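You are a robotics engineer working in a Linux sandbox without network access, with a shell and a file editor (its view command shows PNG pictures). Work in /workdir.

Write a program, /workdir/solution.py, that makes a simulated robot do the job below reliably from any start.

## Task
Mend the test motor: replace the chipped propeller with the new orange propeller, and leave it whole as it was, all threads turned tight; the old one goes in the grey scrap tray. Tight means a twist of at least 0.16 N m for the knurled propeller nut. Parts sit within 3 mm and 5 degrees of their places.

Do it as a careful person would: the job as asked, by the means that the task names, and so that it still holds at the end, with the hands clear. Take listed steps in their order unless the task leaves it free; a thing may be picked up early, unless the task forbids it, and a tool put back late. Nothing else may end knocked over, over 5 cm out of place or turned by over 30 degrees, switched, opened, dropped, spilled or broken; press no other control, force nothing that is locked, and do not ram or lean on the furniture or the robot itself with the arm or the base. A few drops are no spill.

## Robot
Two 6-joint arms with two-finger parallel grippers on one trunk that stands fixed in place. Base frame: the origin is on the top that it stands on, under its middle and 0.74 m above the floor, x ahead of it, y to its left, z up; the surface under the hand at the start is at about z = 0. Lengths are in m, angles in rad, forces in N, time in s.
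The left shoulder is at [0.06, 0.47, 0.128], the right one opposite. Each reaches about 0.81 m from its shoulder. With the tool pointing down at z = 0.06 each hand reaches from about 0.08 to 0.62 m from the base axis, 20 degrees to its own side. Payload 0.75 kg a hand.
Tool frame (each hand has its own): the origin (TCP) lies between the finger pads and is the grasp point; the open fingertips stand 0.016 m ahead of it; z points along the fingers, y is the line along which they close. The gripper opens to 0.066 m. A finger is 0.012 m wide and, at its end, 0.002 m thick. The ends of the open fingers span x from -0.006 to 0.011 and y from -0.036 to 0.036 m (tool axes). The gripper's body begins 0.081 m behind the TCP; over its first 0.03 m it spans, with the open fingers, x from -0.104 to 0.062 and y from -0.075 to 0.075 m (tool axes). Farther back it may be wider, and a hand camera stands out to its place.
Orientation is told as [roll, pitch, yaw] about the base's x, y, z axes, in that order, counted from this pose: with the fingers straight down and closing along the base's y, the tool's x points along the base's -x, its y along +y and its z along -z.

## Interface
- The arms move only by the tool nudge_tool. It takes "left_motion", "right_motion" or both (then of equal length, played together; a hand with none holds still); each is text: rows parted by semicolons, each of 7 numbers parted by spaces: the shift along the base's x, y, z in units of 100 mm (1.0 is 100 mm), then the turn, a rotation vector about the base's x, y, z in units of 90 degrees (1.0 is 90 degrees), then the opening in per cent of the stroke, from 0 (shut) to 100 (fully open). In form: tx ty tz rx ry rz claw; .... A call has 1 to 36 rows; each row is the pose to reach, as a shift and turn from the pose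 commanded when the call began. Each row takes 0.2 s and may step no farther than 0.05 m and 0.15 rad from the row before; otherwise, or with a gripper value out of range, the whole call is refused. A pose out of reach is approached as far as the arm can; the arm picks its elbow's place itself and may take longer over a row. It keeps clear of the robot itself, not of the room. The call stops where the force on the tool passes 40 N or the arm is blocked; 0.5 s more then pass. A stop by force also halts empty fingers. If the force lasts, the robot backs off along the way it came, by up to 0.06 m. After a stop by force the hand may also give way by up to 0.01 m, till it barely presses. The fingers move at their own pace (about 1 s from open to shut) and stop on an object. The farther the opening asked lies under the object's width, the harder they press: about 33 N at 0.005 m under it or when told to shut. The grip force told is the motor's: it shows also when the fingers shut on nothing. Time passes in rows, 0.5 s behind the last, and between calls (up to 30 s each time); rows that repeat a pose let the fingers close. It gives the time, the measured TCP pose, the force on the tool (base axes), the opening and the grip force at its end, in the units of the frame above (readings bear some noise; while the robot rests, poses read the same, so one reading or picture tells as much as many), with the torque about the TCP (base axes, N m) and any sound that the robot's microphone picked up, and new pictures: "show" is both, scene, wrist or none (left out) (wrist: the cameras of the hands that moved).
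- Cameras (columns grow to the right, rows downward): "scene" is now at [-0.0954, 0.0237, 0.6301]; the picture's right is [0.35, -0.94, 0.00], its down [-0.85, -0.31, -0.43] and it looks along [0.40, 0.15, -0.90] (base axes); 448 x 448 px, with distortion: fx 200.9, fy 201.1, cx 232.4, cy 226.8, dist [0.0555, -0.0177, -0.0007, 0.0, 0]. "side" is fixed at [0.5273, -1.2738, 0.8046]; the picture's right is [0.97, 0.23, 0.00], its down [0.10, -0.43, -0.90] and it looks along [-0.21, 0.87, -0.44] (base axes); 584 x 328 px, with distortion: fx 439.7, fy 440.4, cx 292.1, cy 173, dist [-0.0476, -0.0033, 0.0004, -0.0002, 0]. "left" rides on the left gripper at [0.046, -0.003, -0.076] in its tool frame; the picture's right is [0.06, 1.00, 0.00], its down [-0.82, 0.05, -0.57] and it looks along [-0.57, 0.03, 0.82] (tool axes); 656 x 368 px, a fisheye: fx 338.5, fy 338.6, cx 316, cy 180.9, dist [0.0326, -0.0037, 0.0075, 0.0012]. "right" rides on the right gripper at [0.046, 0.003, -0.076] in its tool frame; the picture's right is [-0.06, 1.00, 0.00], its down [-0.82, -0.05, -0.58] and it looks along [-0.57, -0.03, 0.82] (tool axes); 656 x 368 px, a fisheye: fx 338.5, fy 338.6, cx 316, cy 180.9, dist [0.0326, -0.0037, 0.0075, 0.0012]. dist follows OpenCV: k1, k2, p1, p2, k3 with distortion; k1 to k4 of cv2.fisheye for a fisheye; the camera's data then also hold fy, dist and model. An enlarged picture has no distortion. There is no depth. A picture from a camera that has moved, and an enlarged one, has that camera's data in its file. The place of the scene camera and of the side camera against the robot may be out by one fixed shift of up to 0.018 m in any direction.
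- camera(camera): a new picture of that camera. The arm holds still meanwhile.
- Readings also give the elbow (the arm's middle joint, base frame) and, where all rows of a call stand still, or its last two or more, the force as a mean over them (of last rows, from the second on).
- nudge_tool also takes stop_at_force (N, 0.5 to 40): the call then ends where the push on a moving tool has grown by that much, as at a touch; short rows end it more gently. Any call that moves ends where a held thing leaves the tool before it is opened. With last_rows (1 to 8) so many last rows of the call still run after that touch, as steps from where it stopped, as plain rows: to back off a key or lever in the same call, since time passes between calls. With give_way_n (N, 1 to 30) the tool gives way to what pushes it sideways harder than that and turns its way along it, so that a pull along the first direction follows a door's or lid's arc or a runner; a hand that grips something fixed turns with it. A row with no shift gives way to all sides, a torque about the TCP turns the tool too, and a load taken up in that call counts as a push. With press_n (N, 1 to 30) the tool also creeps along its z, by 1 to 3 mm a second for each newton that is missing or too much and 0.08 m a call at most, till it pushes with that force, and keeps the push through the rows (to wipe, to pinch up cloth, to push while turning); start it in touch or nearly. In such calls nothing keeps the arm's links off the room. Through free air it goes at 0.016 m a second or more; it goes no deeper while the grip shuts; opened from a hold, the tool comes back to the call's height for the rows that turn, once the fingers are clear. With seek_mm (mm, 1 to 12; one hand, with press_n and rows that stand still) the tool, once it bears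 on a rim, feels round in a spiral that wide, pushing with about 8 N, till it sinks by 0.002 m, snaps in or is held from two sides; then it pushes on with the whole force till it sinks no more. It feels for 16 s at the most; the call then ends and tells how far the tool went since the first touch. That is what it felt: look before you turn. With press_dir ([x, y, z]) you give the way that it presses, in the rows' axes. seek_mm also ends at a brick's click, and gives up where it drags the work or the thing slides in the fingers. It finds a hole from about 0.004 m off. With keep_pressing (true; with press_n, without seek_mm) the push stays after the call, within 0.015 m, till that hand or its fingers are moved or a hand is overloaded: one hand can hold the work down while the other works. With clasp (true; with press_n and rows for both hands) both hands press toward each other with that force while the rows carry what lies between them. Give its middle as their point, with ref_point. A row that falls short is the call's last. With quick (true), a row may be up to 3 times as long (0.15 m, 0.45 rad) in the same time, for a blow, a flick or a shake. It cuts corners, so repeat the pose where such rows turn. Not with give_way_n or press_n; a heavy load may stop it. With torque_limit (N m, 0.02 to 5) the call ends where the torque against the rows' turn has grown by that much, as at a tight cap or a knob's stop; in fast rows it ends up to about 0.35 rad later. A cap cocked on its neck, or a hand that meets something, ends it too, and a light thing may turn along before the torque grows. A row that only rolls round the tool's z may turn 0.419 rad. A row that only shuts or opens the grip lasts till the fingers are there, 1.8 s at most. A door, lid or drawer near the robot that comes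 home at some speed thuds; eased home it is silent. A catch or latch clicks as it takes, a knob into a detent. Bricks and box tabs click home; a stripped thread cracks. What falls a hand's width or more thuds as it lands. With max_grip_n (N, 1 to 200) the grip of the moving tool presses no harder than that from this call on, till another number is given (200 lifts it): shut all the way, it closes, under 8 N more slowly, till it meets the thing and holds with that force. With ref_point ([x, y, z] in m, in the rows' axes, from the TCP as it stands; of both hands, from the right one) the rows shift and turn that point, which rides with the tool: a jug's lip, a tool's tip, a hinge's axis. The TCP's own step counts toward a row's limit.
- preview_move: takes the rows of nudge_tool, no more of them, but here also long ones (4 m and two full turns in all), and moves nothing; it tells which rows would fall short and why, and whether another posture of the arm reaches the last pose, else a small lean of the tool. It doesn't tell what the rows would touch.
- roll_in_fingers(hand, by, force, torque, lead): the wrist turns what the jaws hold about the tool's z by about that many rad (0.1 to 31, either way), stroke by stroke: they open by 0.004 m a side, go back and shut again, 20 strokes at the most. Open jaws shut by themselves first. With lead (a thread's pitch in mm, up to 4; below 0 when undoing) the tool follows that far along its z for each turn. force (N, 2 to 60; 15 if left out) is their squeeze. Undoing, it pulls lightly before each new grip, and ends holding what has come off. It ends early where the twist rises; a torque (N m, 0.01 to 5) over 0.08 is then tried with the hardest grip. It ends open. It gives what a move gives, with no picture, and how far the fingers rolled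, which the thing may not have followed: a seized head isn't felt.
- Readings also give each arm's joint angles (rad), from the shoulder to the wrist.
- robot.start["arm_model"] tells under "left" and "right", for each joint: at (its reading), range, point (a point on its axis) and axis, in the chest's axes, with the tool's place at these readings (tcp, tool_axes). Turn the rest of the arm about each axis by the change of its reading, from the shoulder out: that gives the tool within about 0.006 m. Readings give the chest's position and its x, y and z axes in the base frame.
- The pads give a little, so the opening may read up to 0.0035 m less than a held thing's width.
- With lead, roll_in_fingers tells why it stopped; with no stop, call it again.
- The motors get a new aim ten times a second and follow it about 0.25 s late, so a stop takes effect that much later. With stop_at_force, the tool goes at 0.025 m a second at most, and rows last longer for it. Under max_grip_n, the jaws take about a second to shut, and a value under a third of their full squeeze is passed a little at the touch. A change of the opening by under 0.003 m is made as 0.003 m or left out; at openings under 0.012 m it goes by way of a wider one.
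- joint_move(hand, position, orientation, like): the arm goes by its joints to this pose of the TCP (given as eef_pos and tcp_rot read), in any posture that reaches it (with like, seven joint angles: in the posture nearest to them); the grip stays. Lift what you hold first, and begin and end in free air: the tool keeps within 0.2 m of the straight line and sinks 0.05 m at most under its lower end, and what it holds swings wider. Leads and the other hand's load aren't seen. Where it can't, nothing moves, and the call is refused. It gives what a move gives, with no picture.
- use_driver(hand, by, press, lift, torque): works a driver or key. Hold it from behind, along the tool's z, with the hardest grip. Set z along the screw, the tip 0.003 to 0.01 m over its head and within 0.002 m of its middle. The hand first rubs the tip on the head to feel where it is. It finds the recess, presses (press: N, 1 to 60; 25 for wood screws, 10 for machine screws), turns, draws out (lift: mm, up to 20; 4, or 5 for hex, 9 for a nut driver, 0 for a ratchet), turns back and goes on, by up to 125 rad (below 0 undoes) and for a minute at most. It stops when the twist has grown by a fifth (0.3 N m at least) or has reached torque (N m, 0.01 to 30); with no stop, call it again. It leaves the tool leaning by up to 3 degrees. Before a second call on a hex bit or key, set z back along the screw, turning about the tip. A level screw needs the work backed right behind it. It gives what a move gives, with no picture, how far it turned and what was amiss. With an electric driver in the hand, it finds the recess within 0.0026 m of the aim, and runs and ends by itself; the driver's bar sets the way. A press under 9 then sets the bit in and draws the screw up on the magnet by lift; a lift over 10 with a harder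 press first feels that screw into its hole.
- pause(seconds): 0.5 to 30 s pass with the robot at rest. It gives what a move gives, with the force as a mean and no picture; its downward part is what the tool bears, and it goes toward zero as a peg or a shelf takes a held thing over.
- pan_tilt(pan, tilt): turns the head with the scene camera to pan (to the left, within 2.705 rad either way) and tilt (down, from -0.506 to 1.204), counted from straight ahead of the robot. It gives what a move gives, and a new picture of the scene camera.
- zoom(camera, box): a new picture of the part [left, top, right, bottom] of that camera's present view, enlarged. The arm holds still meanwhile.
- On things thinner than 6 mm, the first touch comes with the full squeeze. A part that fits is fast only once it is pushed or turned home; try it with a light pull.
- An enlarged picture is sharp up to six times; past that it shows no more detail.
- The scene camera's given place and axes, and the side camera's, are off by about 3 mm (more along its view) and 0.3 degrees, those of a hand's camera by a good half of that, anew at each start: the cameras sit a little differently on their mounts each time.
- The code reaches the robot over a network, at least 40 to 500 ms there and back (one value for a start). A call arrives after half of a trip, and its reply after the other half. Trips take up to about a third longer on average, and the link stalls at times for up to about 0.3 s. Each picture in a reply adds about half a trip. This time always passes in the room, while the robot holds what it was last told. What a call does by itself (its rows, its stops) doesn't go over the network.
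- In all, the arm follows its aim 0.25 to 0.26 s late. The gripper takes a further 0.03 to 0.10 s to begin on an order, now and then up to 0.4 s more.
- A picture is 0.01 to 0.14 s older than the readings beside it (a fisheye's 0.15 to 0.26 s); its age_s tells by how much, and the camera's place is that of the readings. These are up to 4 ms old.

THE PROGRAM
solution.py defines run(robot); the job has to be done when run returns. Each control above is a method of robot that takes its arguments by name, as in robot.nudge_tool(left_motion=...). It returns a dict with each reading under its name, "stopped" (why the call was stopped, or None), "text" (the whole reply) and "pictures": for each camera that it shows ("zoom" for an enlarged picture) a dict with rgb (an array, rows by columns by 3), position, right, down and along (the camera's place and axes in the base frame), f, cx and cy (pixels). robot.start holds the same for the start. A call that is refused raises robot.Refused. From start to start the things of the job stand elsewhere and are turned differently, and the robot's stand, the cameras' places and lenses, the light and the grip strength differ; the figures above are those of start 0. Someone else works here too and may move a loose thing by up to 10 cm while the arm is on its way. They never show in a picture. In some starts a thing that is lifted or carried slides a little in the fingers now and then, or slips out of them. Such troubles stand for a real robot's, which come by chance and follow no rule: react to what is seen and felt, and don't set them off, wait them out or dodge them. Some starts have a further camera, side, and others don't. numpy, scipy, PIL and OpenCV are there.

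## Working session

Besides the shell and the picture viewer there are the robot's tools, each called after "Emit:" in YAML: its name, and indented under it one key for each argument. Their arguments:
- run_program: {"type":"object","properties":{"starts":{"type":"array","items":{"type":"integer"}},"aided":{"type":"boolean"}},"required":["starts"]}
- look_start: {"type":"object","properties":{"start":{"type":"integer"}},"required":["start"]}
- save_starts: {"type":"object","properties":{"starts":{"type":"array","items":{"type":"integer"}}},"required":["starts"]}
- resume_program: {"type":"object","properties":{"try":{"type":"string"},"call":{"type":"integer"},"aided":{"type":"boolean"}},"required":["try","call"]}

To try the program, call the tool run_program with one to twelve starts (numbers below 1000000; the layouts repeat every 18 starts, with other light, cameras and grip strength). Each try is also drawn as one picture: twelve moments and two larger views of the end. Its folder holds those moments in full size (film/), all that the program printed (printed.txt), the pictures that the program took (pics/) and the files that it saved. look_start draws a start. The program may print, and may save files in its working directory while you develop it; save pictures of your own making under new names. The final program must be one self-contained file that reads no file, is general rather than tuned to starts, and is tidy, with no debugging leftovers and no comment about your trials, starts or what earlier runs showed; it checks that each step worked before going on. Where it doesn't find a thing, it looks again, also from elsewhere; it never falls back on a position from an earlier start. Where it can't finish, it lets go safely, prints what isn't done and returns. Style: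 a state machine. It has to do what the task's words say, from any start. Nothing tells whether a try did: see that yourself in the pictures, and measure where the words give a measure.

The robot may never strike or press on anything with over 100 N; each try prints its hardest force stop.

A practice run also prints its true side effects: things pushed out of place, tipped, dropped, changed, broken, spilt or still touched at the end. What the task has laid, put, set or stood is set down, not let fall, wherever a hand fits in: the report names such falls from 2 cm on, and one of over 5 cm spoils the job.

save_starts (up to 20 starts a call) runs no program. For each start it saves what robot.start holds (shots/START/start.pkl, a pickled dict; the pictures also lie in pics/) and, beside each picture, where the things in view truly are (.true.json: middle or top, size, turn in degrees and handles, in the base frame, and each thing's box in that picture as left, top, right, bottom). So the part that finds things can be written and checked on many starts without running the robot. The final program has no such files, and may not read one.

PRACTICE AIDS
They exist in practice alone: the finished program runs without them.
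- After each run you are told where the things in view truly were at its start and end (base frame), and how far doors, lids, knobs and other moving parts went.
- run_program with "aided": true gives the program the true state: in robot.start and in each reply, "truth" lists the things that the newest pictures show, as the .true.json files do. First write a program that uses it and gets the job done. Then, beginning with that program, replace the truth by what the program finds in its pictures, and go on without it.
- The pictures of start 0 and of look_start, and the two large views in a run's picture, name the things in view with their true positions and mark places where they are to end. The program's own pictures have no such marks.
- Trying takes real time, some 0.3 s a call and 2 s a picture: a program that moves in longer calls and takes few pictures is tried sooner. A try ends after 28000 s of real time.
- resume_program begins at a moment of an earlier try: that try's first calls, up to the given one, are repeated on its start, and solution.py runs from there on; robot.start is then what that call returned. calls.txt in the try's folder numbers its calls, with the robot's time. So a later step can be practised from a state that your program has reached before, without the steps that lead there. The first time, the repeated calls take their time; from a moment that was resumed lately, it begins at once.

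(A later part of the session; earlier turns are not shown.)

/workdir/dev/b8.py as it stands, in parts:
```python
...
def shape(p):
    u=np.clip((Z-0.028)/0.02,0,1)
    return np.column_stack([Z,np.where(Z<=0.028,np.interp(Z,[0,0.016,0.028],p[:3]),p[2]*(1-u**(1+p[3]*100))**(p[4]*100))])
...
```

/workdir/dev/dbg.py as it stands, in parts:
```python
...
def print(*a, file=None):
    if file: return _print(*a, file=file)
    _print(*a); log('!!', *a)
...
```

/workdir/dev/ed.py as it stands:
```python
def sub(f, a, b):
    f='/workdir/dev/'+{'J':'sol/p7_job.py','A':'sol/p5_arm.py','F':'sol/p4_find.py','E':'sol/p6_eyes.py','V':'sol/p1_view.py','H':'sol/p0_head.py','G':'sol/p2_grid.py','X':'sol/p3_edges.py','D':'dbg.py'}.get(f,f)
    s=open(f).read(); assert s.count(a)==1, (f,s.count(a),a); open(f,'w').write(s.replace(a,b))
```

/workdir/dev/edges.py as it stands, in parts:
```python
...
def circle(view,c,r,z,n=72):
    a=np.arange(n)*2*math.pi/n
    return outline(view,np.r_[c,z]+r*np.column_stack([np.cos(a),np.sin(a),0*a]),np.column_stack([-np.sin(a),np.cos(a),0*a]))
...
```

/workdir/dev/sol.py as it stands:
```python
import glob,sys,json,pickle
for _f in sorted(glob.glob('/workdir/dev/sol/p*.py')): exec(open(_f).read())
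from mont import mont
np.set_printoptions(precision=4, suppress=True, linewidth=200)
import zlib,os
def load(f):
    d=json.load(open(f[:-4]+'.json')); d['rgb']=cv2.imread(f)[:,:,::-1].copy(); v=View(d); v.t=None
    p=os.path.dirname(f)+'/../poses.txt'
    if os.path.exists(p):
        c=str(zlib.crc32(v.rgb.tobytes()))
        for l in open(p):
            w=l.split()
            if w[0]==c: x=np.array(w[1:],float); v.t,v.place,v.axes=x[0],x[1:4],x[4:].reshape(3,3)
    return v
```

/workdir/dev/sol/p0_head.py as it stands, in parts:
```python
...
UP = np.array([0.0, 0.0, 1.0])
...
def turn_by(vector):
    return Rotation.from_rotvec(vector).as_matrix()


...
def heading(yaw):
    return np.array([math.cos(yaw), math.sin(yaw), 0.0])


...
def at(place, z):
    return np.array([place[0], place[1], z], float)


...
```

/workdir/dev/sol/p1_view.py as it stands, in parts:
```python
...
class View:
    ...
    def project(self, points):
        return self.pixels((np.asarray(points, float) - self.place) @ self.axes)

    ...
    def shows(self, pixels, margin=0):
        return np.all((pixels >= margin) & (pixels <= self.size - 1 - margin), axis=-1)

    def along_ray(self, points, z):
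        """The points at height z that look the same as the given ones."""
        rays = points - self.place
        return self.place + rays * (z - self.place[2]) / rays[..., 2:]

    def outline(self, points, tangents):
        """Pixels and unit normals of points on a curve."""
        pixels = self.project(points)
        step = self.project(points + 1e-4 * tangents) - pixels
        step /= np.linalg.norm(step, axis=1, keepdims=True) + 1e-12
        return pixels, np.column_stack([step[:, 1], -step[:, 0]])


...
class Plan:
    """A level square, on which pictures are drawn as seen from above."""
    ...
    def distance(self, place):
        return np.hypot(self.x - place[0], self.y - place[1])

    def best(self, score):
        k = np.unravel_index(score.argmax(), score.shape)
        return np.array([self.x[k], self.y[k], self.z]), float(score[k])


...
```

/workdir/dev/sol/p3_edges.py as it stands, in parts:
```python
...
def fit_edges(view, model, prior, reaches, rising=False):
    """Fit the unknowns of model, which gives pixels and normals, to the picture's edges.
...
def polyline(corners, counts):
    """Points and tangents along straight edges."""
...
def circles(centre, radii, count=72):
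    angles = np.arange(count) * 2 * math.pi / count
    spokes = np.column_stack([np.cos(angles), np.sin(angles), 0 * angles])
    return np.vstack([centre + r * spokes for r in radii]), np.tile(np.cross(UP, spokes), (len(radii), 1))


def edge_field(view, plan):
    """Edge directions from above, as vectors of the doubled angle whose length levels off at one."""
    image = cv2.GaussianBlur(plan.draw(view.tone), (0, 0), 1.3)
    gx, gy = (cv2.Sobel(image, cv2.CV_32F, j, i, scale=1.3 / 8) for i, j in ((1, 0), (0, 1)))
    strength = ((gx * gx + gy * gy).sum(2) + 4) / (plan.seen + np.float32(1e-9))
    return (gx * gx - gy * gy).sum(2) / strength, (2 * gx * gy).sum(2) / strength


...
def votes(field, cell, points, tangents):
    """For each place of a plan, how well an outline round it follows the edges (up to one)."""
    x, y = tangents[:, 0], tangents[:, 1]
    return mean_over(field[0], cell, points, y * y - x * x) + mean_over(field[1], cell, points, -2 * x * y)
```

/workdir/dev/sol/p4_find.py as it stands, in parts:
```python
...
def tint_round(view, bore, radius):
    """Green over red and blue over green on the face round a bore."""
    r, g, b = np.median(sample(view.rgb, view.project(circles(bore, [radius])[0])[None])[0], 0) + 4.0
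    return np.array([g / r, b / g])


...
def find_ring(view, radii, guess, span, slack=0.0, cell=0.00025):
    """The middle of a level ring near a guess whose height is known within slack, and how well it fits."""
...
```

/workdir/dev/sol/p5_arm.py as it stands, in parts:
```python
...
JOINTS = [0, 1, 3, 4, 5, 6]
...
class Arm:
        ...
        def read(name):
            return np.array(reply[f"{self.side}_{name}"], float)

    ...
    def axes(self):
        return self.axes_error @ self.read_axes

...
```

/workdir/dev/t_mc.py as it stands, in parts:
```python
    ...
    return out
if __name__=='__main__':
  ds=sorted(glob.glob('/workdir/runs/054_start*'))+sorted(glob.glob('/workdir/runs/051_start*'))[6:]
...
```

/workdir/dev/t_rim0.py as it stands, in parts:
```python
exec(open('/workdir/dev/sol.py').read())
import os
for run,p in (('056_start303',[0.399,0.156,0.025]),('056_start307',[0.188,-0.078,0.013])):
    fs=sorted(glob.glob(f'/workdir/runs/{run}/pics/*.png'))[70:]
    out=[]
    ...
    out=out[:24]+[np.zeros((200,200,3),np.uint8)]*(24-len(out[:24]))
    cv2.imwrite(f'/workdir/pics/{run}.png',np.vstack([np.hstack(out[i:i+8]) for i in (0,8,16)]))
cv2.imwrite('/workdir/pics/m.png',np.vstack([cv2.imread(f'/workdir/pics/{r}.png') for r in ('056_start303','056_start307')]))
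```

View /workdir/pics/m.png

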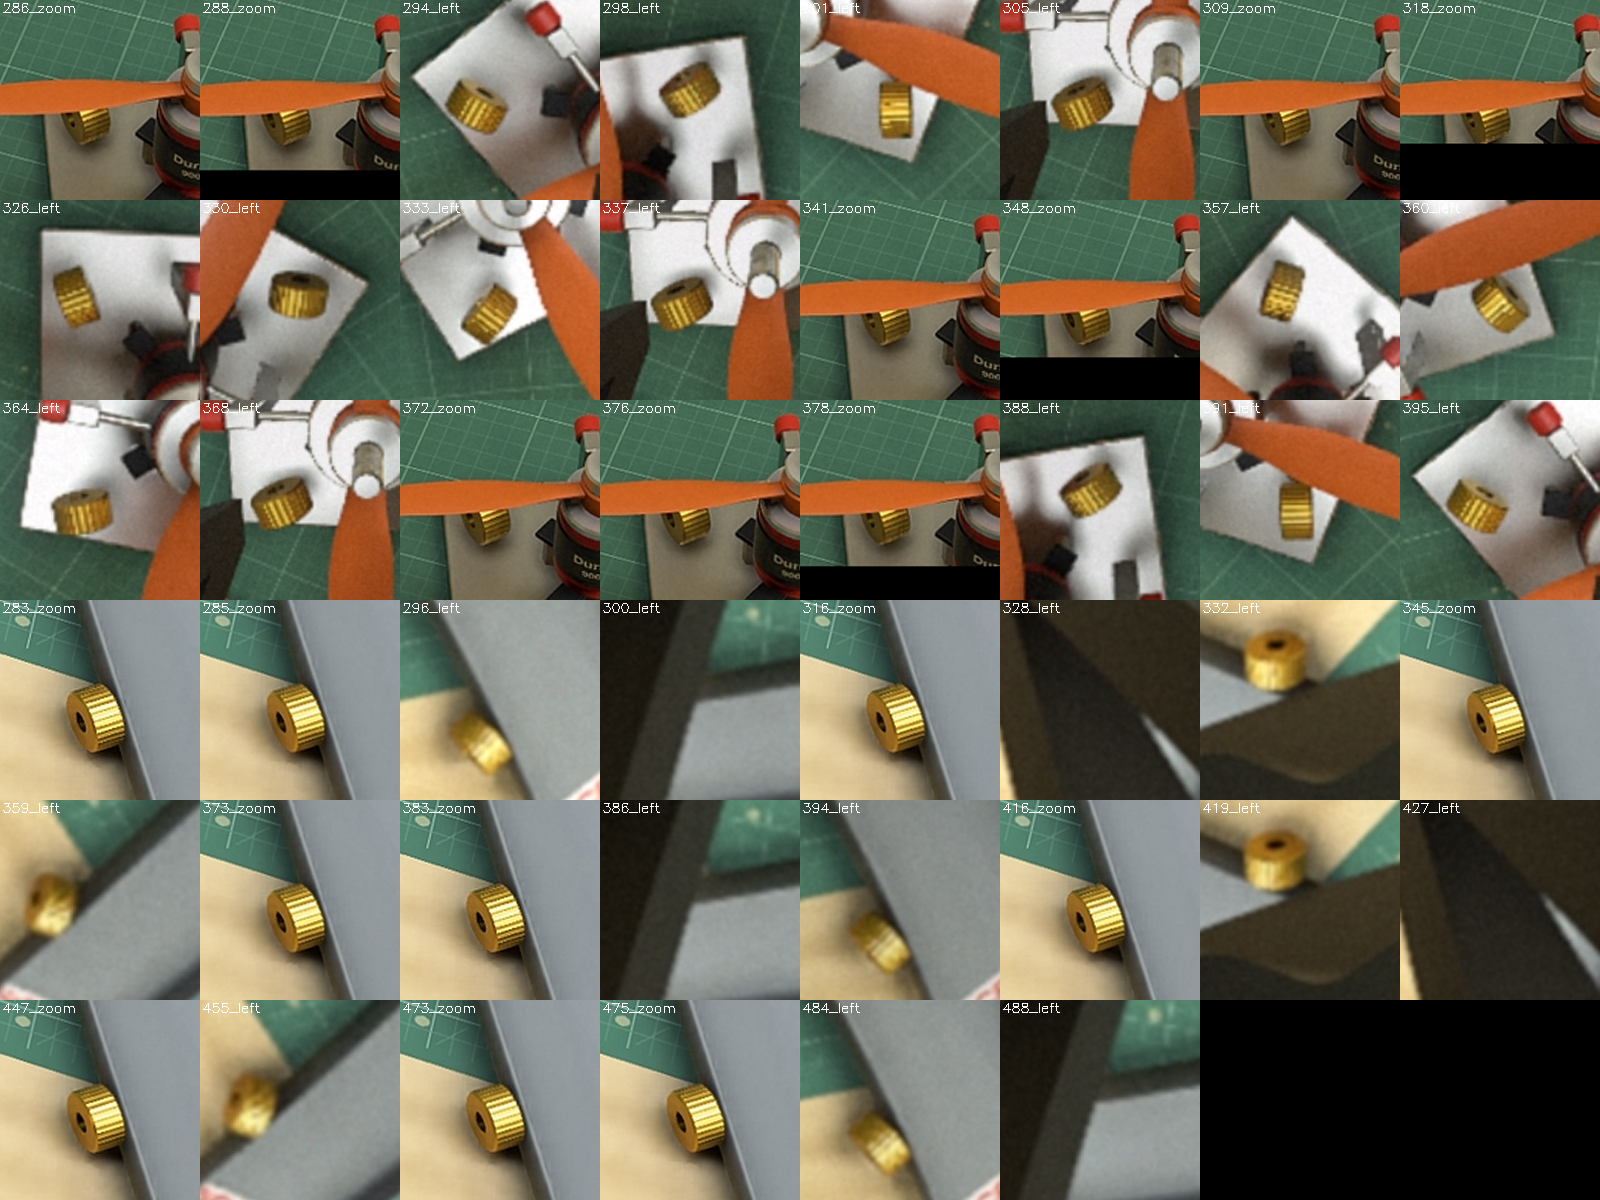

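```bash
cd /workdir/dev; cat > e20.py <<'E'
from ed import sub
sub('F','''def countersink(view, middle, bore):''','''@cache
def ring_edges(bore, radius, height):
    """The edges of a thick ring as seen from above and from along x: its top, half its underside and both sides."""
    top, under = circles(UP * height / 2, [bore, radius], 48), circles(-UP * height / 2, [radius], 48)
    sides = [polyline(np.array([[0, y, -height / 2], [0, y, height / 2]]), [10]) for y in (-radius, radius)]
    near = under[0][:, 0] > 0
    return tuple(np.vstack(each) for each in zip(top, (under[0][near], under[1][near]), *sides))


def middle_height(shape, tilt):
    """How high the middle of a tipped ring stands over its lowest point."""
    return shape[1] * abs(math.sin(tilt)) + shape[2] / 2 * abs(math.cos(tilt))


def find_tipped(view, shape, guess, span, cell, tilts=(0.6, 1.1, math.pi / 2)):
    """A ring that leans or stands on its rim near a place on the floor.

    Gives the place under its middle, the yaw toward which its axis tilts, that tilt, and how well it fits.
    """
    def edges(x, y, yaw, tilt):
        middle, axis = at([x, y], guess[2] + middle_height(shape, tilt)), turn_by(tilt * heading(yaw + math.pi / 2)) @ UP
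        side = np.cross(axis * np.sign(axis @ (view.place - middle)), view.place - middle)
        frame = Rotation.align_vectors([side, view.place - middle], [[0, 1, 0], [1, 0, 0]])
        return None

def countersink(view, middle, bore):''')
E
cat > t_rim1.py <<'E'
exec(open('/workdir/dev/sol.py').read())
import time
@cache
def ring_edges(bore, radius, height):
    top, under = circles(UP * height / 2, [bore, radius], 48), circles(-UP * height / 2, [radius], 48)
    sides = [polyline(np.array([[0, y, -height / 2], [0, y, height / 2]]), [10]) for y in (-radius, radius)]
    near = under[0][:, 0] > 0
    return tuple(np.vstack(each) for each in zip(top, (under[0][near], under[1][near]), *sides))
def unit(v): return v/np.linalg.norm(v,axis=-1,keepdims=True)
def middle_height(shape, tilt):
    return shape[1] * abs(math.sin(tilt)) + shape[2] / 2 * abs(math.cos(tilt))
def tipped_edges(view, shape, place, yaw, tilt):
    middle = place + middle_height(shape, tilt) * UP
    axis, sight = math.sin(tilt) * heading(yaw) + math.cos(tilt) * UP, view.place - middle
    axis = axis * np.sign(axis @ sight)
    side = unit(np.cross(axis, sight))
    points, tangents = (each @ [np.cross(side, axis), side, axis] for each in ring_edges(*shape))
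    return middle + points, tangents
POSES=[(yaw, math.pi/2) for yaw in np.arange(0, math.pi, math.pi/12)]+[(yaw,t) for t in (0.55,1.05) for yaw in np.arange(0, 2*math.pi, math.pi/8)]
def find_tipped(view, shape, guess, span, cell, poses=POSES):
    level = guess + shape[1] * UP
    plan = Plan(view, level, span + 0.025, cell)
    field, found = edge_field(view, plan), []
    def flat(place, yaw, tilt):
        points, tangents = tipped_edges(view, shape, place, yaw, tilt)
        flat = view.along_ray(points, level[2])
        return flat - level, unit(view.along_ray(points + 1e-4 * tangents, level[2]) - flat)
    for pose in poses:
        score = votes(field, cell, *flat(guess, *pose))
        found.append((*plan.best(np.where(plan.distance(guess) <= span, score, -1)), pose))
    middle, score, (yaw, tilt) = max(found, key=lambda entry: entry[1])
    place = at(middle, guess[2])
    reach = max(2, round(0.001 * view.focal[0] / np.linalg.norm(middle - view.place)))
    def model(x): return view.outline(*tipped_edges(view, shape, place + at(x, 0), yaw + x[2], tilt + x[3]))
    x, share = fit_edges(view, model, [0.003, 0.003, 0.2, 0.1], (reach + 1, reach))
    place,yaw,tilt=place + at(x, 0), yaw + x[2], tilt + x[3]
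    s2=plan.best(np.where(plan.distance(place) <= 2*cell, votes(field, cell, *(lambda p,t:(p-(place-guess),t))(*flat(place,yaw,tilt))), -1))[1]
    return place,yaw,tilt, score, s2, share
NUT=(0.0043,0.0127,0.014)
if __name__=='__main__':
  for run,p in (('056_start303',[0.399,0.156,0.012]),('056_start307',[0.188,-0.078,0.0])):
    fs=sorted(glob.glob(f'/workdir/runs/{run}/pics/*.png'))[70:]
    out=[]
    for f in fs:
        v=load(f); p=np.array(p); px=v.project(p+0.013*UP)
        if (p-v.place)@v.axes[:,2]>0 and v.shows(px,25) and len(out)<24:
            s=0.045*v.focal[0]/np.linalg.norm(v.place-p)
            if s>250: continue
            t=time.time(); r=find_tipped(v,NUT,p,0.03,0.0005); t=time.time()-t
            fl=find_ring(v,(0.0043,0.012),p+0.014*UP,0.03,cell=0.0005)
            print(os.path.basename(f),r[0],round(math.degrees(r[1])),round(math.degrees(r[2])),np.round(r[3:],2),'flat',round(fl[1],2),'tint',tint_round(v,r[0]+0.013*UP,0.005),round(t,2))
            px=v.project(r[0]+0.013*UP); s/=2
            M=np.array([[s/100,0,px[0]-s],[0,s/100,px[1]-s]])
            im=cv2.warpAffine(v.rgb,M,(200,200),flags=cv2.INTER_CUBIC|cv2.WARP_INVERSE_MAP)[:,:,::-1].copy()
            for q in (v.project(tipped_edges(v,NUT,*r[:3])[0])-px+s)*100/s: cv2.circle(im,tuple(int(z) for z in q),1,(255,0,255),-1)
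            cv2.putText(im,os.path.basename(f)[:-4],(2,12),0,0.45,(255,255,255)); out.append(im)
    out=out[:24]+[np.zeros((200,200,3),np.uint8)]*(24-len(out[:24]))
    cv2.imwrite(f'/workdir/pics/{run}.png',np.vstack([np.hstack(out[i:i+8]) for i in (0,8,16)]))
  cv2.imwrite('/workdir/pics/m.png',np.vstack([cv2.imread(f'/workdir/pics/{r}.png') for r in ('056_start303','056_start307')]))
E
rm e20.py; python3 t_rim1.py
```

```text
286_zoom.png [0.387 0.133 0.012] 105 90 [0.55 0.11 0.  ] flat 0.36 tint [0.9717 0.8641] 0.22
288_zoom.png [0.386  0.1325 0.012 ] 105 90 [0.54 0.13 0.09] flat 0.31 tint [0.9561 0.8418] 0.22
294_left.png [0.4    0.1665 0.012 ] 133 89 [0.65 0.67 0.65] flat 0.4 tint [0.795  0.4062] 0.22
298_left.png [0.4096 0.1735 0.012 ] 19 90 [0.74 0.75 0.34] flat 0.36 tint [1.    0.993] 0.22
301_left.png [0.4036 0.1576 0.012 ] 132 91 [0.76 0.79 0.71] flat 0.41 tint [0.7873 0.3987] 0.22
305_left.png [0.406  0.1602 0.012 ] 132 88 [0.68 0.68 0.69] flat 0.46 tint [0.7216 0.401 ] 0.21
309_zoom.png [0.3859 0.1335 0.012 ] 107 91 [0.55 0.14 0.13] flat 0.33 tint [0.9583 0.8551] 0.22
318_zoom.png [0.3887 0.1334 0.012 ] 105 92 [0.45 0.1  0.09] flat 0.28 tint [0.9691 0.8723] 0.21
326_left.png [0.3968 0.1661 0.012 ] 133 87 [0.76 0.8  0.59] flat 0.42 tint [0.8065 0.38  ] 0.21
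330_left.png [0.3966 0.157  0.012 ] 130 92 [0.73 0.69 0.58] flat 0.46 tint [0.7626 0.3208] 0.22
333_left.png [0.4057 0.1604 0.012 ] 133 83 [0.64 0.68 0.57] flat 0.35 tint [0.7875 0.4365] 0.21
337_left.png [0.4063 0.1604 0.012 ] 133 88 [0.7  0.69 0.71] flat 0.39 tint [0.7059 0.4271] 0.21
341_zoom.png [0.3884 0.1339 0.012 ] 107 91 [0.54 0.12 0.19] flat 0.35 tint [0.9598 0.8536] 0.22
348_zoom.png [0.3909 0.1331 0.012 ] 102 89 [0.54 0.07 0.01] flat 0.33 tint [0.9076 0.8148] 0.22
357_left.png [0.3938 0.1642 0.012 ] 132 93 [0.75 0.82 0.64] flat 0.42 tint [0.7994 0.4143] 0.2
360_left.png [0.3963 0.1665 0.012 ] 108 94 [0.59 0.73 0.71] flat 0.46 tint [0.987 0.934] 0.21
364_left.png [0.4032 0.1647 0.012 ] 133 88 [0.65 0.61 0.5 ] flat 0.4 tint [0.7278 0.4478] 0.21
368_left.png [0.4061 0.1602 0.012 ] 133 88 [0.67 0.68 0.56] flat 0.4 tint [0.7326 0.43  ] 0.22
372_zoom.png [0.3885 0.1335 0.012 ] 105 90 [0.55 0.15 0.19] flat 0.35 tint [0.9658 0.8894] 0.22
376_zoom.png [0.3862 0.133  0.012 ] 105 91 [0.56 0.15 0.15] flat 0.32 tint [0.9539 0.8502] 0.21
378_zoom.png [0.3877 0.1341 0.012 ] 106 92 [0.53 0.15 0.19] flat 0.36 tint [0.9542 0.8646] 0.22
388_left.png [0.4094 0.1734 0.012 ] 19 91 [0.73 0.57 0.45] flat 0.38 tint [1.0072 0.9929] 0.21
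391_left.png [0.404  0.1581 0.012 ] 133 91 [0.75 0.78 0.74] flat 0.41 tint [0.8228 0.4148] 0.2
395_left.png [0.4002 0.1662 0.012 ] 134 90 [0.66 0.67 0.64] flat 0.4 tint [0.8025 0.4   ] 0.21
283_zoom.png [ 0.1801 -0.0778  0.    ] 123 89 [0.7  0.74 0.71] flat 0.44 tint [0.8249 0.3596] 0.21
285_zoom.png [ 0.18   -0.0779  0.    ] 124 89 [0.7  0.76 0.67] flat 0.44 tint [0.8315 0.3514] 0.21
296_left.png [ 0.1706 -0.0688  0.    ] 131 91 [0.64 0.72 0.76] flat 0.38 tint [0.881  0.6156] 0.22
300_left.png [ 0.1725 -0.103   0.    ] 166 87 [0.65 0.66 0.61] flat 0.18 tint [0.9821 0.8455] 0.23
316_zoom.png [ 0.1801 -0.0778  0.    ] 125 88 [0.69 0.77 0.71] flat 0.43 tint [0.8347 0.3531] 0.22
328_left.png [ 0.1758 -0.1059  0.    ] 150 84 [0.47 0.58 0.7 ] flat 0.14 tint [0.925  0.8378] 0.23
332_left.png [ 0.169  -0.0714  0.    ] 126 91 [0.72 0.71 0.72] flat 0.33 tint [0.7451 0.3158] 0.24
345_zoom.png [ 0.1801 -0.0779  0.    ] 131 90 [0.65 0.75 0.66] flat 0.47 tint [0.8284 0.3333] 0.21
359_left.png [ 0.1668 -0.0701  0.    ] 126 91 [0.62 0.54 0.52] flat 0.34 tint [0.8077 0.3919] 0.23
373_zoom.png [ 0.18   -0.0779  0.    ] 124 88 [0.69 0.76 0.66] flat 0.45 tint [0.8296 0.3535] 0.21
383_zoom.png [ 0.1801 -0.0778  0.    ] 124 89 [0.7  0.73 0.67] flat 0.44 tint [0.8254 0.372 ] 0.21
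386_left.png [ 0.1722 -0.0992  0.    ] 166 87 [0.65 0.65 0.66] flat 0.2 tint [0.9821 0.8364] 0.23
394_left.png [ 0.1711 -0.0683  0.    ] 128 93 [0.62 0.73 0.74] flat 0.37 tint [0.8613 0.6007] 0.21
416_zoom.png [ 0.18   -0.0779  0.    ] 125 88 [0.69 0.76 0.72] flat 0.44 tint [0.8356 0.3541] 0.22
419_left.png [ 0.169  -0.0713  0.    ] 127 92 [0.72 0.7  0.66] flat 0.35 tint [0.7485 0.3115] 0.22
427_left.png [ 0.1818 -0.106   0.    ] 151 85 [0.57 0.65 0.7 ] flat 0.17 tint [0.9474 0.8333] 0.23
447_zoom.png [ 0.1802 -0.0778  0.    ] 130 90 [0.65 0.74 0.66] flat 0.47 tint [0.8333 0.329 ] 0.2
455_left.png [ 0.1663 -0.0703  0.    ] 125 92 [0.55 0.52 0.52] flat 0.36 tint [0.7802 0.3492] 0.2
473_zoom.png [ 0.1801 -0.0777  0.    ] 125 88 [0.7  0.79 0.74] flat 0.43 tint [0.8167 0.3537] 0.18
475_zoom.png [ 0.18   -0.0779  0.    ] 124 88 [0.69 0.75 0.68] flat 0.45 tint [0.8263 0.3525] 0.18
484_left.png [ 0.1704 -0.0689  0.    ] 130 92 [0.63 0.72 0.76] flat 0.36 tint [0.8672 0.6127] 0.19
488_left.png [ 0.1722 -0.1043  0.    ] 167 87 [0.66 0.66 0.64] flat 0.17 tint [0.9909 0.844 ] 0.2
```

View /workdir/pics/m.png

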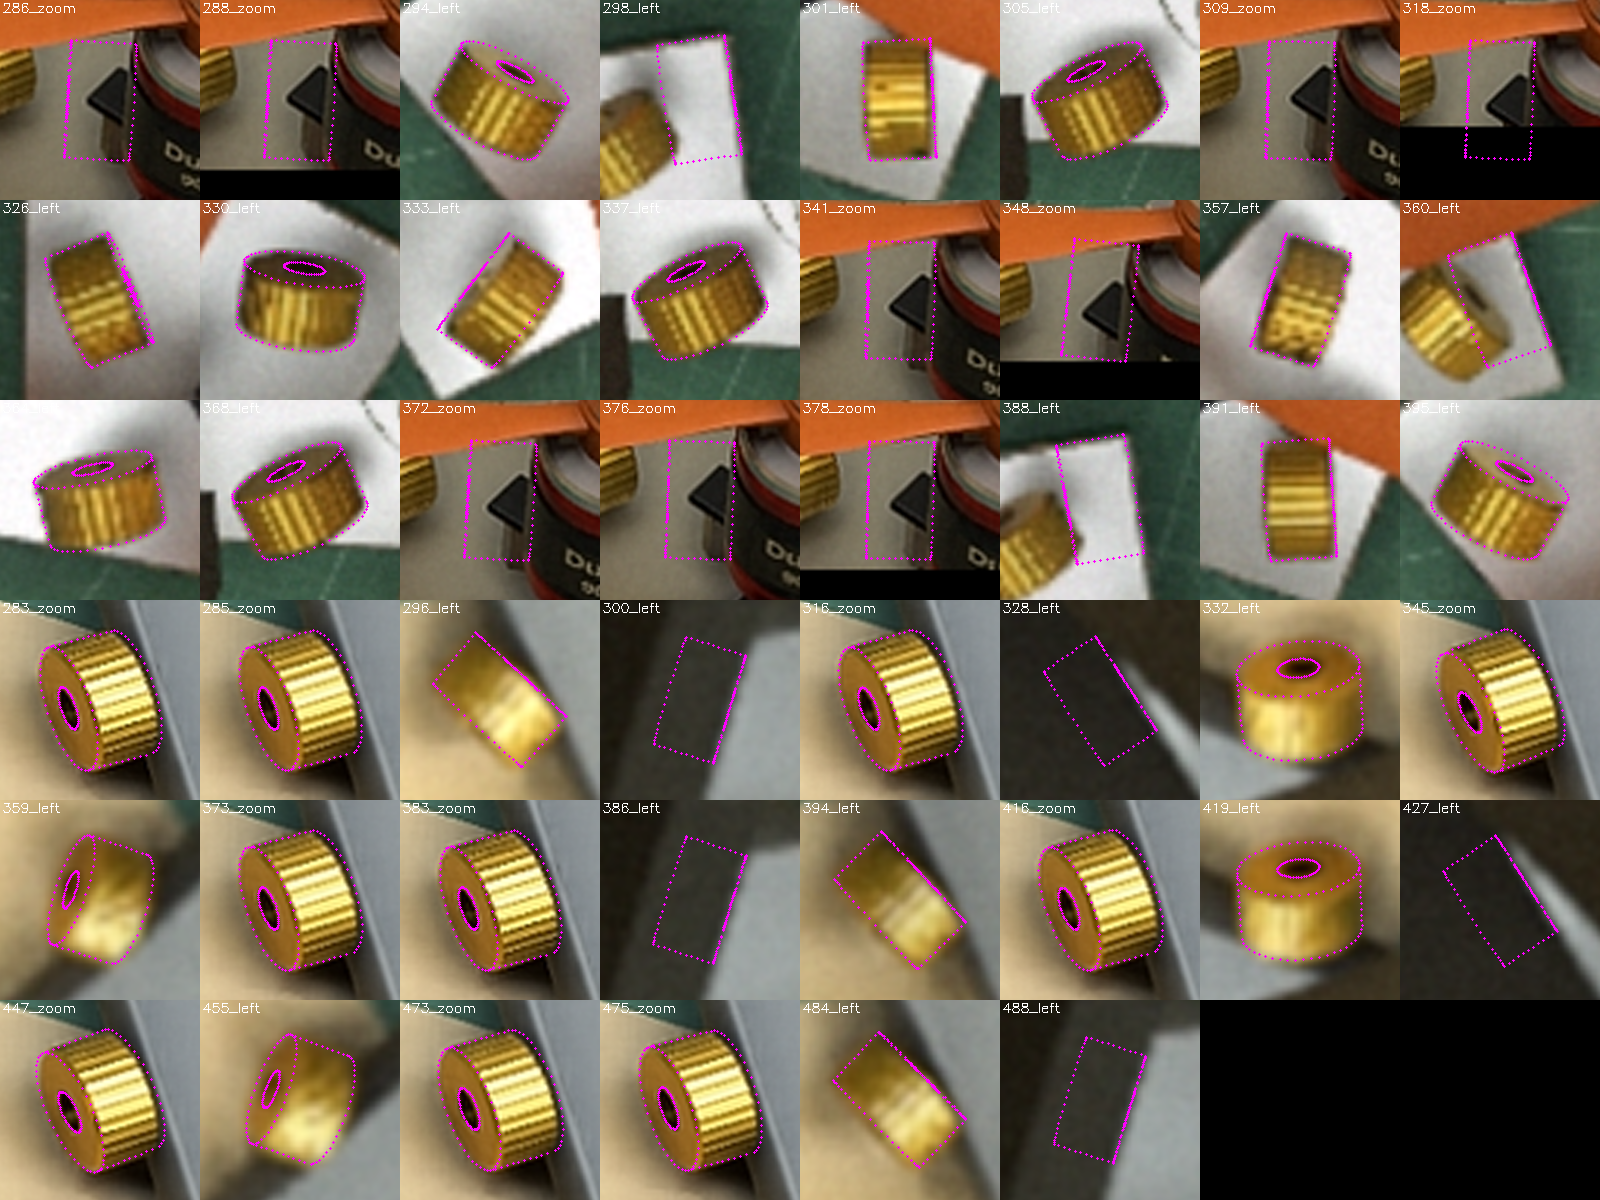

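```bash
cd /workdir/dev; cat > e20.py <<'E'
from ed import sub
sub('H','''def bearing(vector):''','''def unit(vectors):
    return vectors / (np.linalg.norm(vectors, axis=-1, keepdims=True) + 1e-12)


def bearing(vector):''')
sub('V','''        step = self.project(points + 1e-4 * tangents) - pixels
        step /= np.linalg.norm(step, axis=1, keepdims=True) + 1e-12
''','''        step = unit(self.project(points + 1e-4 * tangents) - pixels)
''')
sub('V','''return rays / np.linalg.norm(rays, axis=1, keepdims=True) @ self.axes.T''','''return unit(rays) @ self.axes.T''')
sub('X','''np.tile((b - a) / np.linalg.norm(b - a), (count, 1))''','''np.tile(unit(b - a), (count, 1))''')
sub('F','''sides / np.linalg.norm(sides, axis=1)[:, None])''','''unit(sides))''')
sub('A','''        self.hinges = np.array(model["axis"])[JOINTS] @ frame.T
        self.hinges /= np.linalg.norm(self.hinges, axis=1, keepdims=True)
''','''        self.hinges = unit(np.array(model["axis"])[JOINTS] @ frame.T)
''')
sub('F','''def countersink(view, middle, bore):''','''@cache
def ring_edges(bore, radius, height):
    """The edges of a thick ring seen from over its x axis: points, tangents, and which lie inside its outline."""
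    top, hole, under = (circles(UP * z / 2, [r], 60) for z, r in ((height, radius), (height, bore), (-height, radius)))
    sides = [polyline(np.array([[0, y, -height / 2], [0, y, height / 2]]), [round(10 * height / radius)])
             for y in (-radius, radius)]
    near = top[0][:, 0] > 0
    points, tangents = (np.vstack(each) for each in zip(top, hole, (under[0][near], under[1][near]), *sides))
    return points, tangents, np.r_[near, np.ones(60), np.zeros(len(points) - 120)]


def middle_height(shape, tilt):
    """How high the middle of a ring (bore, radius, height) is over its lowest point."""
    return shape[1] * abs(math.sin(tilt)) + shape[2] / 2 * abs(math.cos(tilt))


def tipped_edges(view, shape, place, yaw, tilt):
    """Points and tangents on a ring whose axis is tilted toward a yaw, and how much each counts."""
    middle, axis = place + middle_height(shape, tilt) * UP, math.sin(tilt) * heading(yaw) + math.cos(tilt) * UP
    sight, (points, tangents, inside) = unit(view.place - middle), ring_edges(*shape)
    axis = math.copysign(1, axis @ sight) * axis
    side = unit(np.cross(axis, sight))
    frame = np.array([np.cross(side, axis), side, axis])
    return middle + points @ frame, tangents @ frame, np.where(inside, axis @ sight, 1)


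def find_tipped(view, shape, guess, span, cell):
    """A ring that leans or stands on its rim near a place on the floor: its place, yaw and tilt, and its fit."""
    plan = Plan(view, guess + shape[1] * UP, span + 0.025, cell)
    field = edge_field(view, plan)

    def best(near, span, yaw, tilt):
        points, tangents, weights = tipped_edges(view, shape, near, yaw, tilt)
        points, ahead = (view.along_ray(points + step * tangents, plan.z) for step in (0, 1e-4))
        weights = weights * np.linalg.norm(ahead - points, axis=1)
        score = votes(field, cell, points - near, unit(ahead - points) * np.sqrt(weights / weights.mean())[:, None])
        place, score = plan.best(np.where(plan.distance(near) <= span, score, -1))
        return at(place, guess[2]), yaw, tilt, score

    poses = [(yaw, tilt) for tilt in (0.55, 1.05) for yaw in np.arange(16) * math.pi / 8]
    poses += [(yaw, math.pi / 2) for yaw in np.arange(12) * math.pi / 12]
    place, yaw, tilt, _ = max((best(guess, span, *pose) for pose in poses), key=lambda entry: entry[3])
    reach = max(2, round(0.001 * view.focal[0] / np.linalg.norm(place - view.place)))

    def model(x):
        return view.outline(*tipped_edges(view, shape, place + at(x, 0), yaw + x[2], tilt + x[3])[:2])

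    x, _ = fit_edges(view, model, [0.003, 0.003, 0.2, 0.1], (reach + 1, reach))
    return best(place + at(x, 0), cell, yaw + x[2], tilt + x[3])


def countersink(view, middle, bore):''')
E
python3 e20.py
cat > t_rim1.py <<'E'
exec(open('/workdir/dev/sol.py').read())
import time
NUT=(0.0043,0.0127,0.014)
for run,p in (('056_start303',[0.399,0.156,0.012]),('056_start307',[0.188,-0.078,0.0])):
    fs=sorted(glob.glob(f'/workdir/runs/{run}/pics/*.png'))[70:]
    out=[]
    for f in fs:
        v=load(f); p=np.array(p); px=v.project(p+0.013*UP)
        if (p-v.place)@v.axes[:,2]>0 and v.shows(px,25) and len(out)<24:
            s=0.045*v.focal[0]/np.linalg.norm(v.place-p)
            if s>250: continue
            t=time.time(); r=find_tipped(v,NUT,p,0.03,0.0005); t=time.time()-t
            fl=find_ring(v,(0.0043,0.012),p+0.014*UP,0.03,cell=0.0005)
            print(os.path.basename(f),r[0],round(math.degrees(r[1])),round(math.degrees(r[2])),np.round(r[3:],2),'flat',round(fl[1],2),'tint',tint_round(v,r[0]+0.013*UP,0.005),round(t,2))
            px=v.project(r[0]+0.013*UP); s/=2
            M=np.array([[s/100,0,px[0]-s],[0,s/100,px[1]-s]])
            im=cv2.warpAffine(v.rgb,M,(200,200),flags=cv2.INTER_CUBIC|cv2.WARP_INVERSE_MAP)[:,:,::-1].copy()
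            for q in (v.project(tipped_edges(v,NUT,*r[:3])[0])-px+s)*100/s: cv2.circle(im,tuple(int(z) for z in q),1,(255,0,255),-1)
            cv2.putText(im,os.path.basename(f)[:-4],(2,12),0,0.45,(255,255,255)); out.append(im)
    out=out[:24]+[np.zeros((200,200,3),np.uint8)]*(24-len(out[:24]))
    cv2.imwrite(f'/workdir/pics/{run}.png',np.vstack([np.hstack(out[i:i+8]) for i in (0,8,16)]))
cv2.imwrite('/workdir/pics/m.png',np.vstack([cv2.imread(f'/workdir/pics/{r}.png') for r in ('056_start303','056_start307')]))
E
python3 t_rim1.py
```

```text
286_zoom.png [0.379  0.1585 0.012 ] 23 60 [0.44] flat 0.36 tint [0.7849 0.4444] 0.21
288_zoom.png [0.371 0.164 0.012] 112 94 [0.53] flat 0.31 tint [0.9324 0.8213] 0.23
294_left.png [0.4    0.1665 0.012 ] 132 89 [0.83] flat 0.4 tint [0.7981 0.4086] 0.23
298_left.png [0.3935 0.1605 0.012 ] 134 94 [0.8] flat 0.36 tint [0.7432 0.5236] 0.24
301_left.png [0.404  0.1575 0.012 ] 132 91 [0.78] flat 0.41 tint [0.801  0.3854] 0.24
305_left.png [0.406 0.16  0.012] 133 88 [0.81] flat 0.46 tint [0.7323 0.4061] 0.24
309_zoom.png [0.3705 0.164  0.012 ] 113 94 [0.47] flat 0.33 tint [0.9276 0.8195] 0.23
318_zoom.png [0.4245 0.1405 0.012 ] 19 51 [0.43] flat 0.28 tint [1.5278 0.7909] 0.24
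326_left.png [0.3965 0.1665 0.012 ] 133 86 [0.89] flat 0.42 tint [0.8094 0.3591] 0.23
330_left.png [0.3965 0.157  0.012 ] 131 91 [0.87] flat 0.46 tint [0.7607 0.3192] 0.23
333_left.png [0.4055 0.1605 0.012 ] 134 83 [0.67] flat 0.35 tint [0.7716 0.44  ] 0.23
337_left.png [0.406 0.16  0.012] 133 88 [0.83] flat 0.39 tint [0.7011 0.4053] 0.23
341_zoom.png [0.3705 0.164  0.012 ] 113 94 [0.46] flat 0.35 tint [0.9327 0.8173] 0.25
348_zoom.png [0.3865 0.134  0.012 ] 274 59 [0.42] flat 0.33 tint [0.9607 0.8591] 0.25
357_left.png [0.394 0.164 0.012] 131 92 [0.88] flat 0.42 tint [0.8091 0.4157] 0.23
360_left.png [0.4005 0.156  0.012 ] 131 90 [0.77] flat 0.46 tint [0.8088 0.3745] 0.24
364_left.png [0.403  0.1645 0.012 ] 133 87 [0.79] flat 0.4 tint [0.7321 0.4468] 0.23
368_left.png [0.4065 0.16   0.012 ] 134 88 [0.81] flat 0.4 tint [0.7246 0.435 ] 0.24
372_zoom.png [0.3705 0.164  0.012 ] 113 94 [0.47] flat 0.35 tint [0.9234 0.8195] 0.24
376_zoom.png [0.379 0.158 0.012] 25 61 [0.48] flat 0.32 tint [0.7727 0.4412] 0.23
378_zoom.png [0.371  0.1645 0.012 ] 112 94 [0.47] flat 0.36 tint [0.9156 0.8301] 0.24
388_left.png [0.394  0.1605 0.012 ] 135 94 [0.81] flat 0.38 tint [0.7588 0.4615] 0.22
391_left.png [0.404 0.158 0.012] 131 91 [0.73] flat 0.41 tint [0.8285 0.4172] 0.23
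395_left.png [0.4    0.1665 0.012 ] 134 90 [0.8] flat 0.4 tint [0.8025 0.3731] 0.23
283_zoom.png [ 0.18  -0.078  0.   ] 124 89 [0.83] flat 0.44 tint [0.8418 0.3926] 0.22
285_zoom.png [ 0.18  -0.078  0.   ] 124 88 [0.83] flat 0.44 tint [0.8301 0.363 ] 0.22
296_left.png [ 0.17   -0.0675  0.    ] 123 89 [0.72] flat 0.38 tint [0.8652 0.5949] 0.25
300_left.png [ 0.1725 -0.093   0.    ] 0 87 [0.49] flat 0.18 tint [1.     0.8364] 0.26
316_zoom.png [ 0.18   -0.0775  0.    ] 126 88 [0.82] flat 0.43 tint [0.8251 0.3477] 0.22
328_left.png [ 0.188 -0.051  0.   ] 134 94 [0.31] flat 0.14 tint [0.9444 0.7941] 0.26
332_left.png [ 0.169 -0.071  0.   ] 126 92 [0.75] flat 0.33 tint [0.7195 0.3189] 0.26
345_zoom.png [ 0.18  -0.078  0.   ] 125 90 [0.8] flat 0.47 tint [0.8283 0.352 ] 0.22
359_left.png [ 0.1665 -0.0695  0.    ] 121 89 [0.72] flat 0.34 tint [0.7994 0.3802] 0.27
373_zoom.png [ 0.18  -0.078  0.   ] 125 88 [0.82] flat 0.45 tint [0.8256 0.363 ] 0.23
383_zoom.png [ 0.18  -0.078  0.   ] 125 91 [0.81] flat 0.44 tint [0.8375 0.3913] 0.24
386_left.png [ 0.172 -0.094  0.   ] 11 91 [0.36] flat 0.2 tint [1.     0.8273] 0.25
394_left.png [ 0.17  -0.067  0.   ] 121 91 [0.68] flat 0.37 tint [0.8503 0.5634] 0.24
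416_zoom.png [ 0.18   -0.0775  0.    ] 125 88 [0.82] flat 0.44 tint [0.8297 0.3477] 0.23
419_left.png [ 0.1695 -0.071   0.    ] 128 91 [0.75] flat 0.35 tint [0.7421 0.3008] 0.25
427_left.png [ 0.1815 -0.1065  0.    ] 151 85 [0.35] flat 0.17 tint [0.9474 0.8333] 0.25
447_zoom.png [ 0.18  -0.078  0.   ] 124 88 [0.81] flat 0.47 tint [0.8202 0.3425] 0.23
455_left.png [ 0.1665 -0.07    0.    ] 126 91 [0.68] flat 0.36 tint [0.7886 0.344 ] 0.25
473_zoom.png [ 0.18   -0.0775  0.    ] 125 88 [0.83] flat 0.43 tint [0.8264 0.36  ] 0.23
475_zoom.png [ 0.18  -0.078  0.   ] 124 88 [0.83] flat 0.45 tint [0.8274 0.3609] 0.23
484_left.png [ 0.1695 -0.0675  0.    ] 121 89 [0.72] flat 0.36 tint [0.8518 0.5886] 0.23
488_left.png [ 0.174 -0.091  0.   ] 9 90 [0.37] flat 0.17 tint [0.9643 0.8519] 0.24
```

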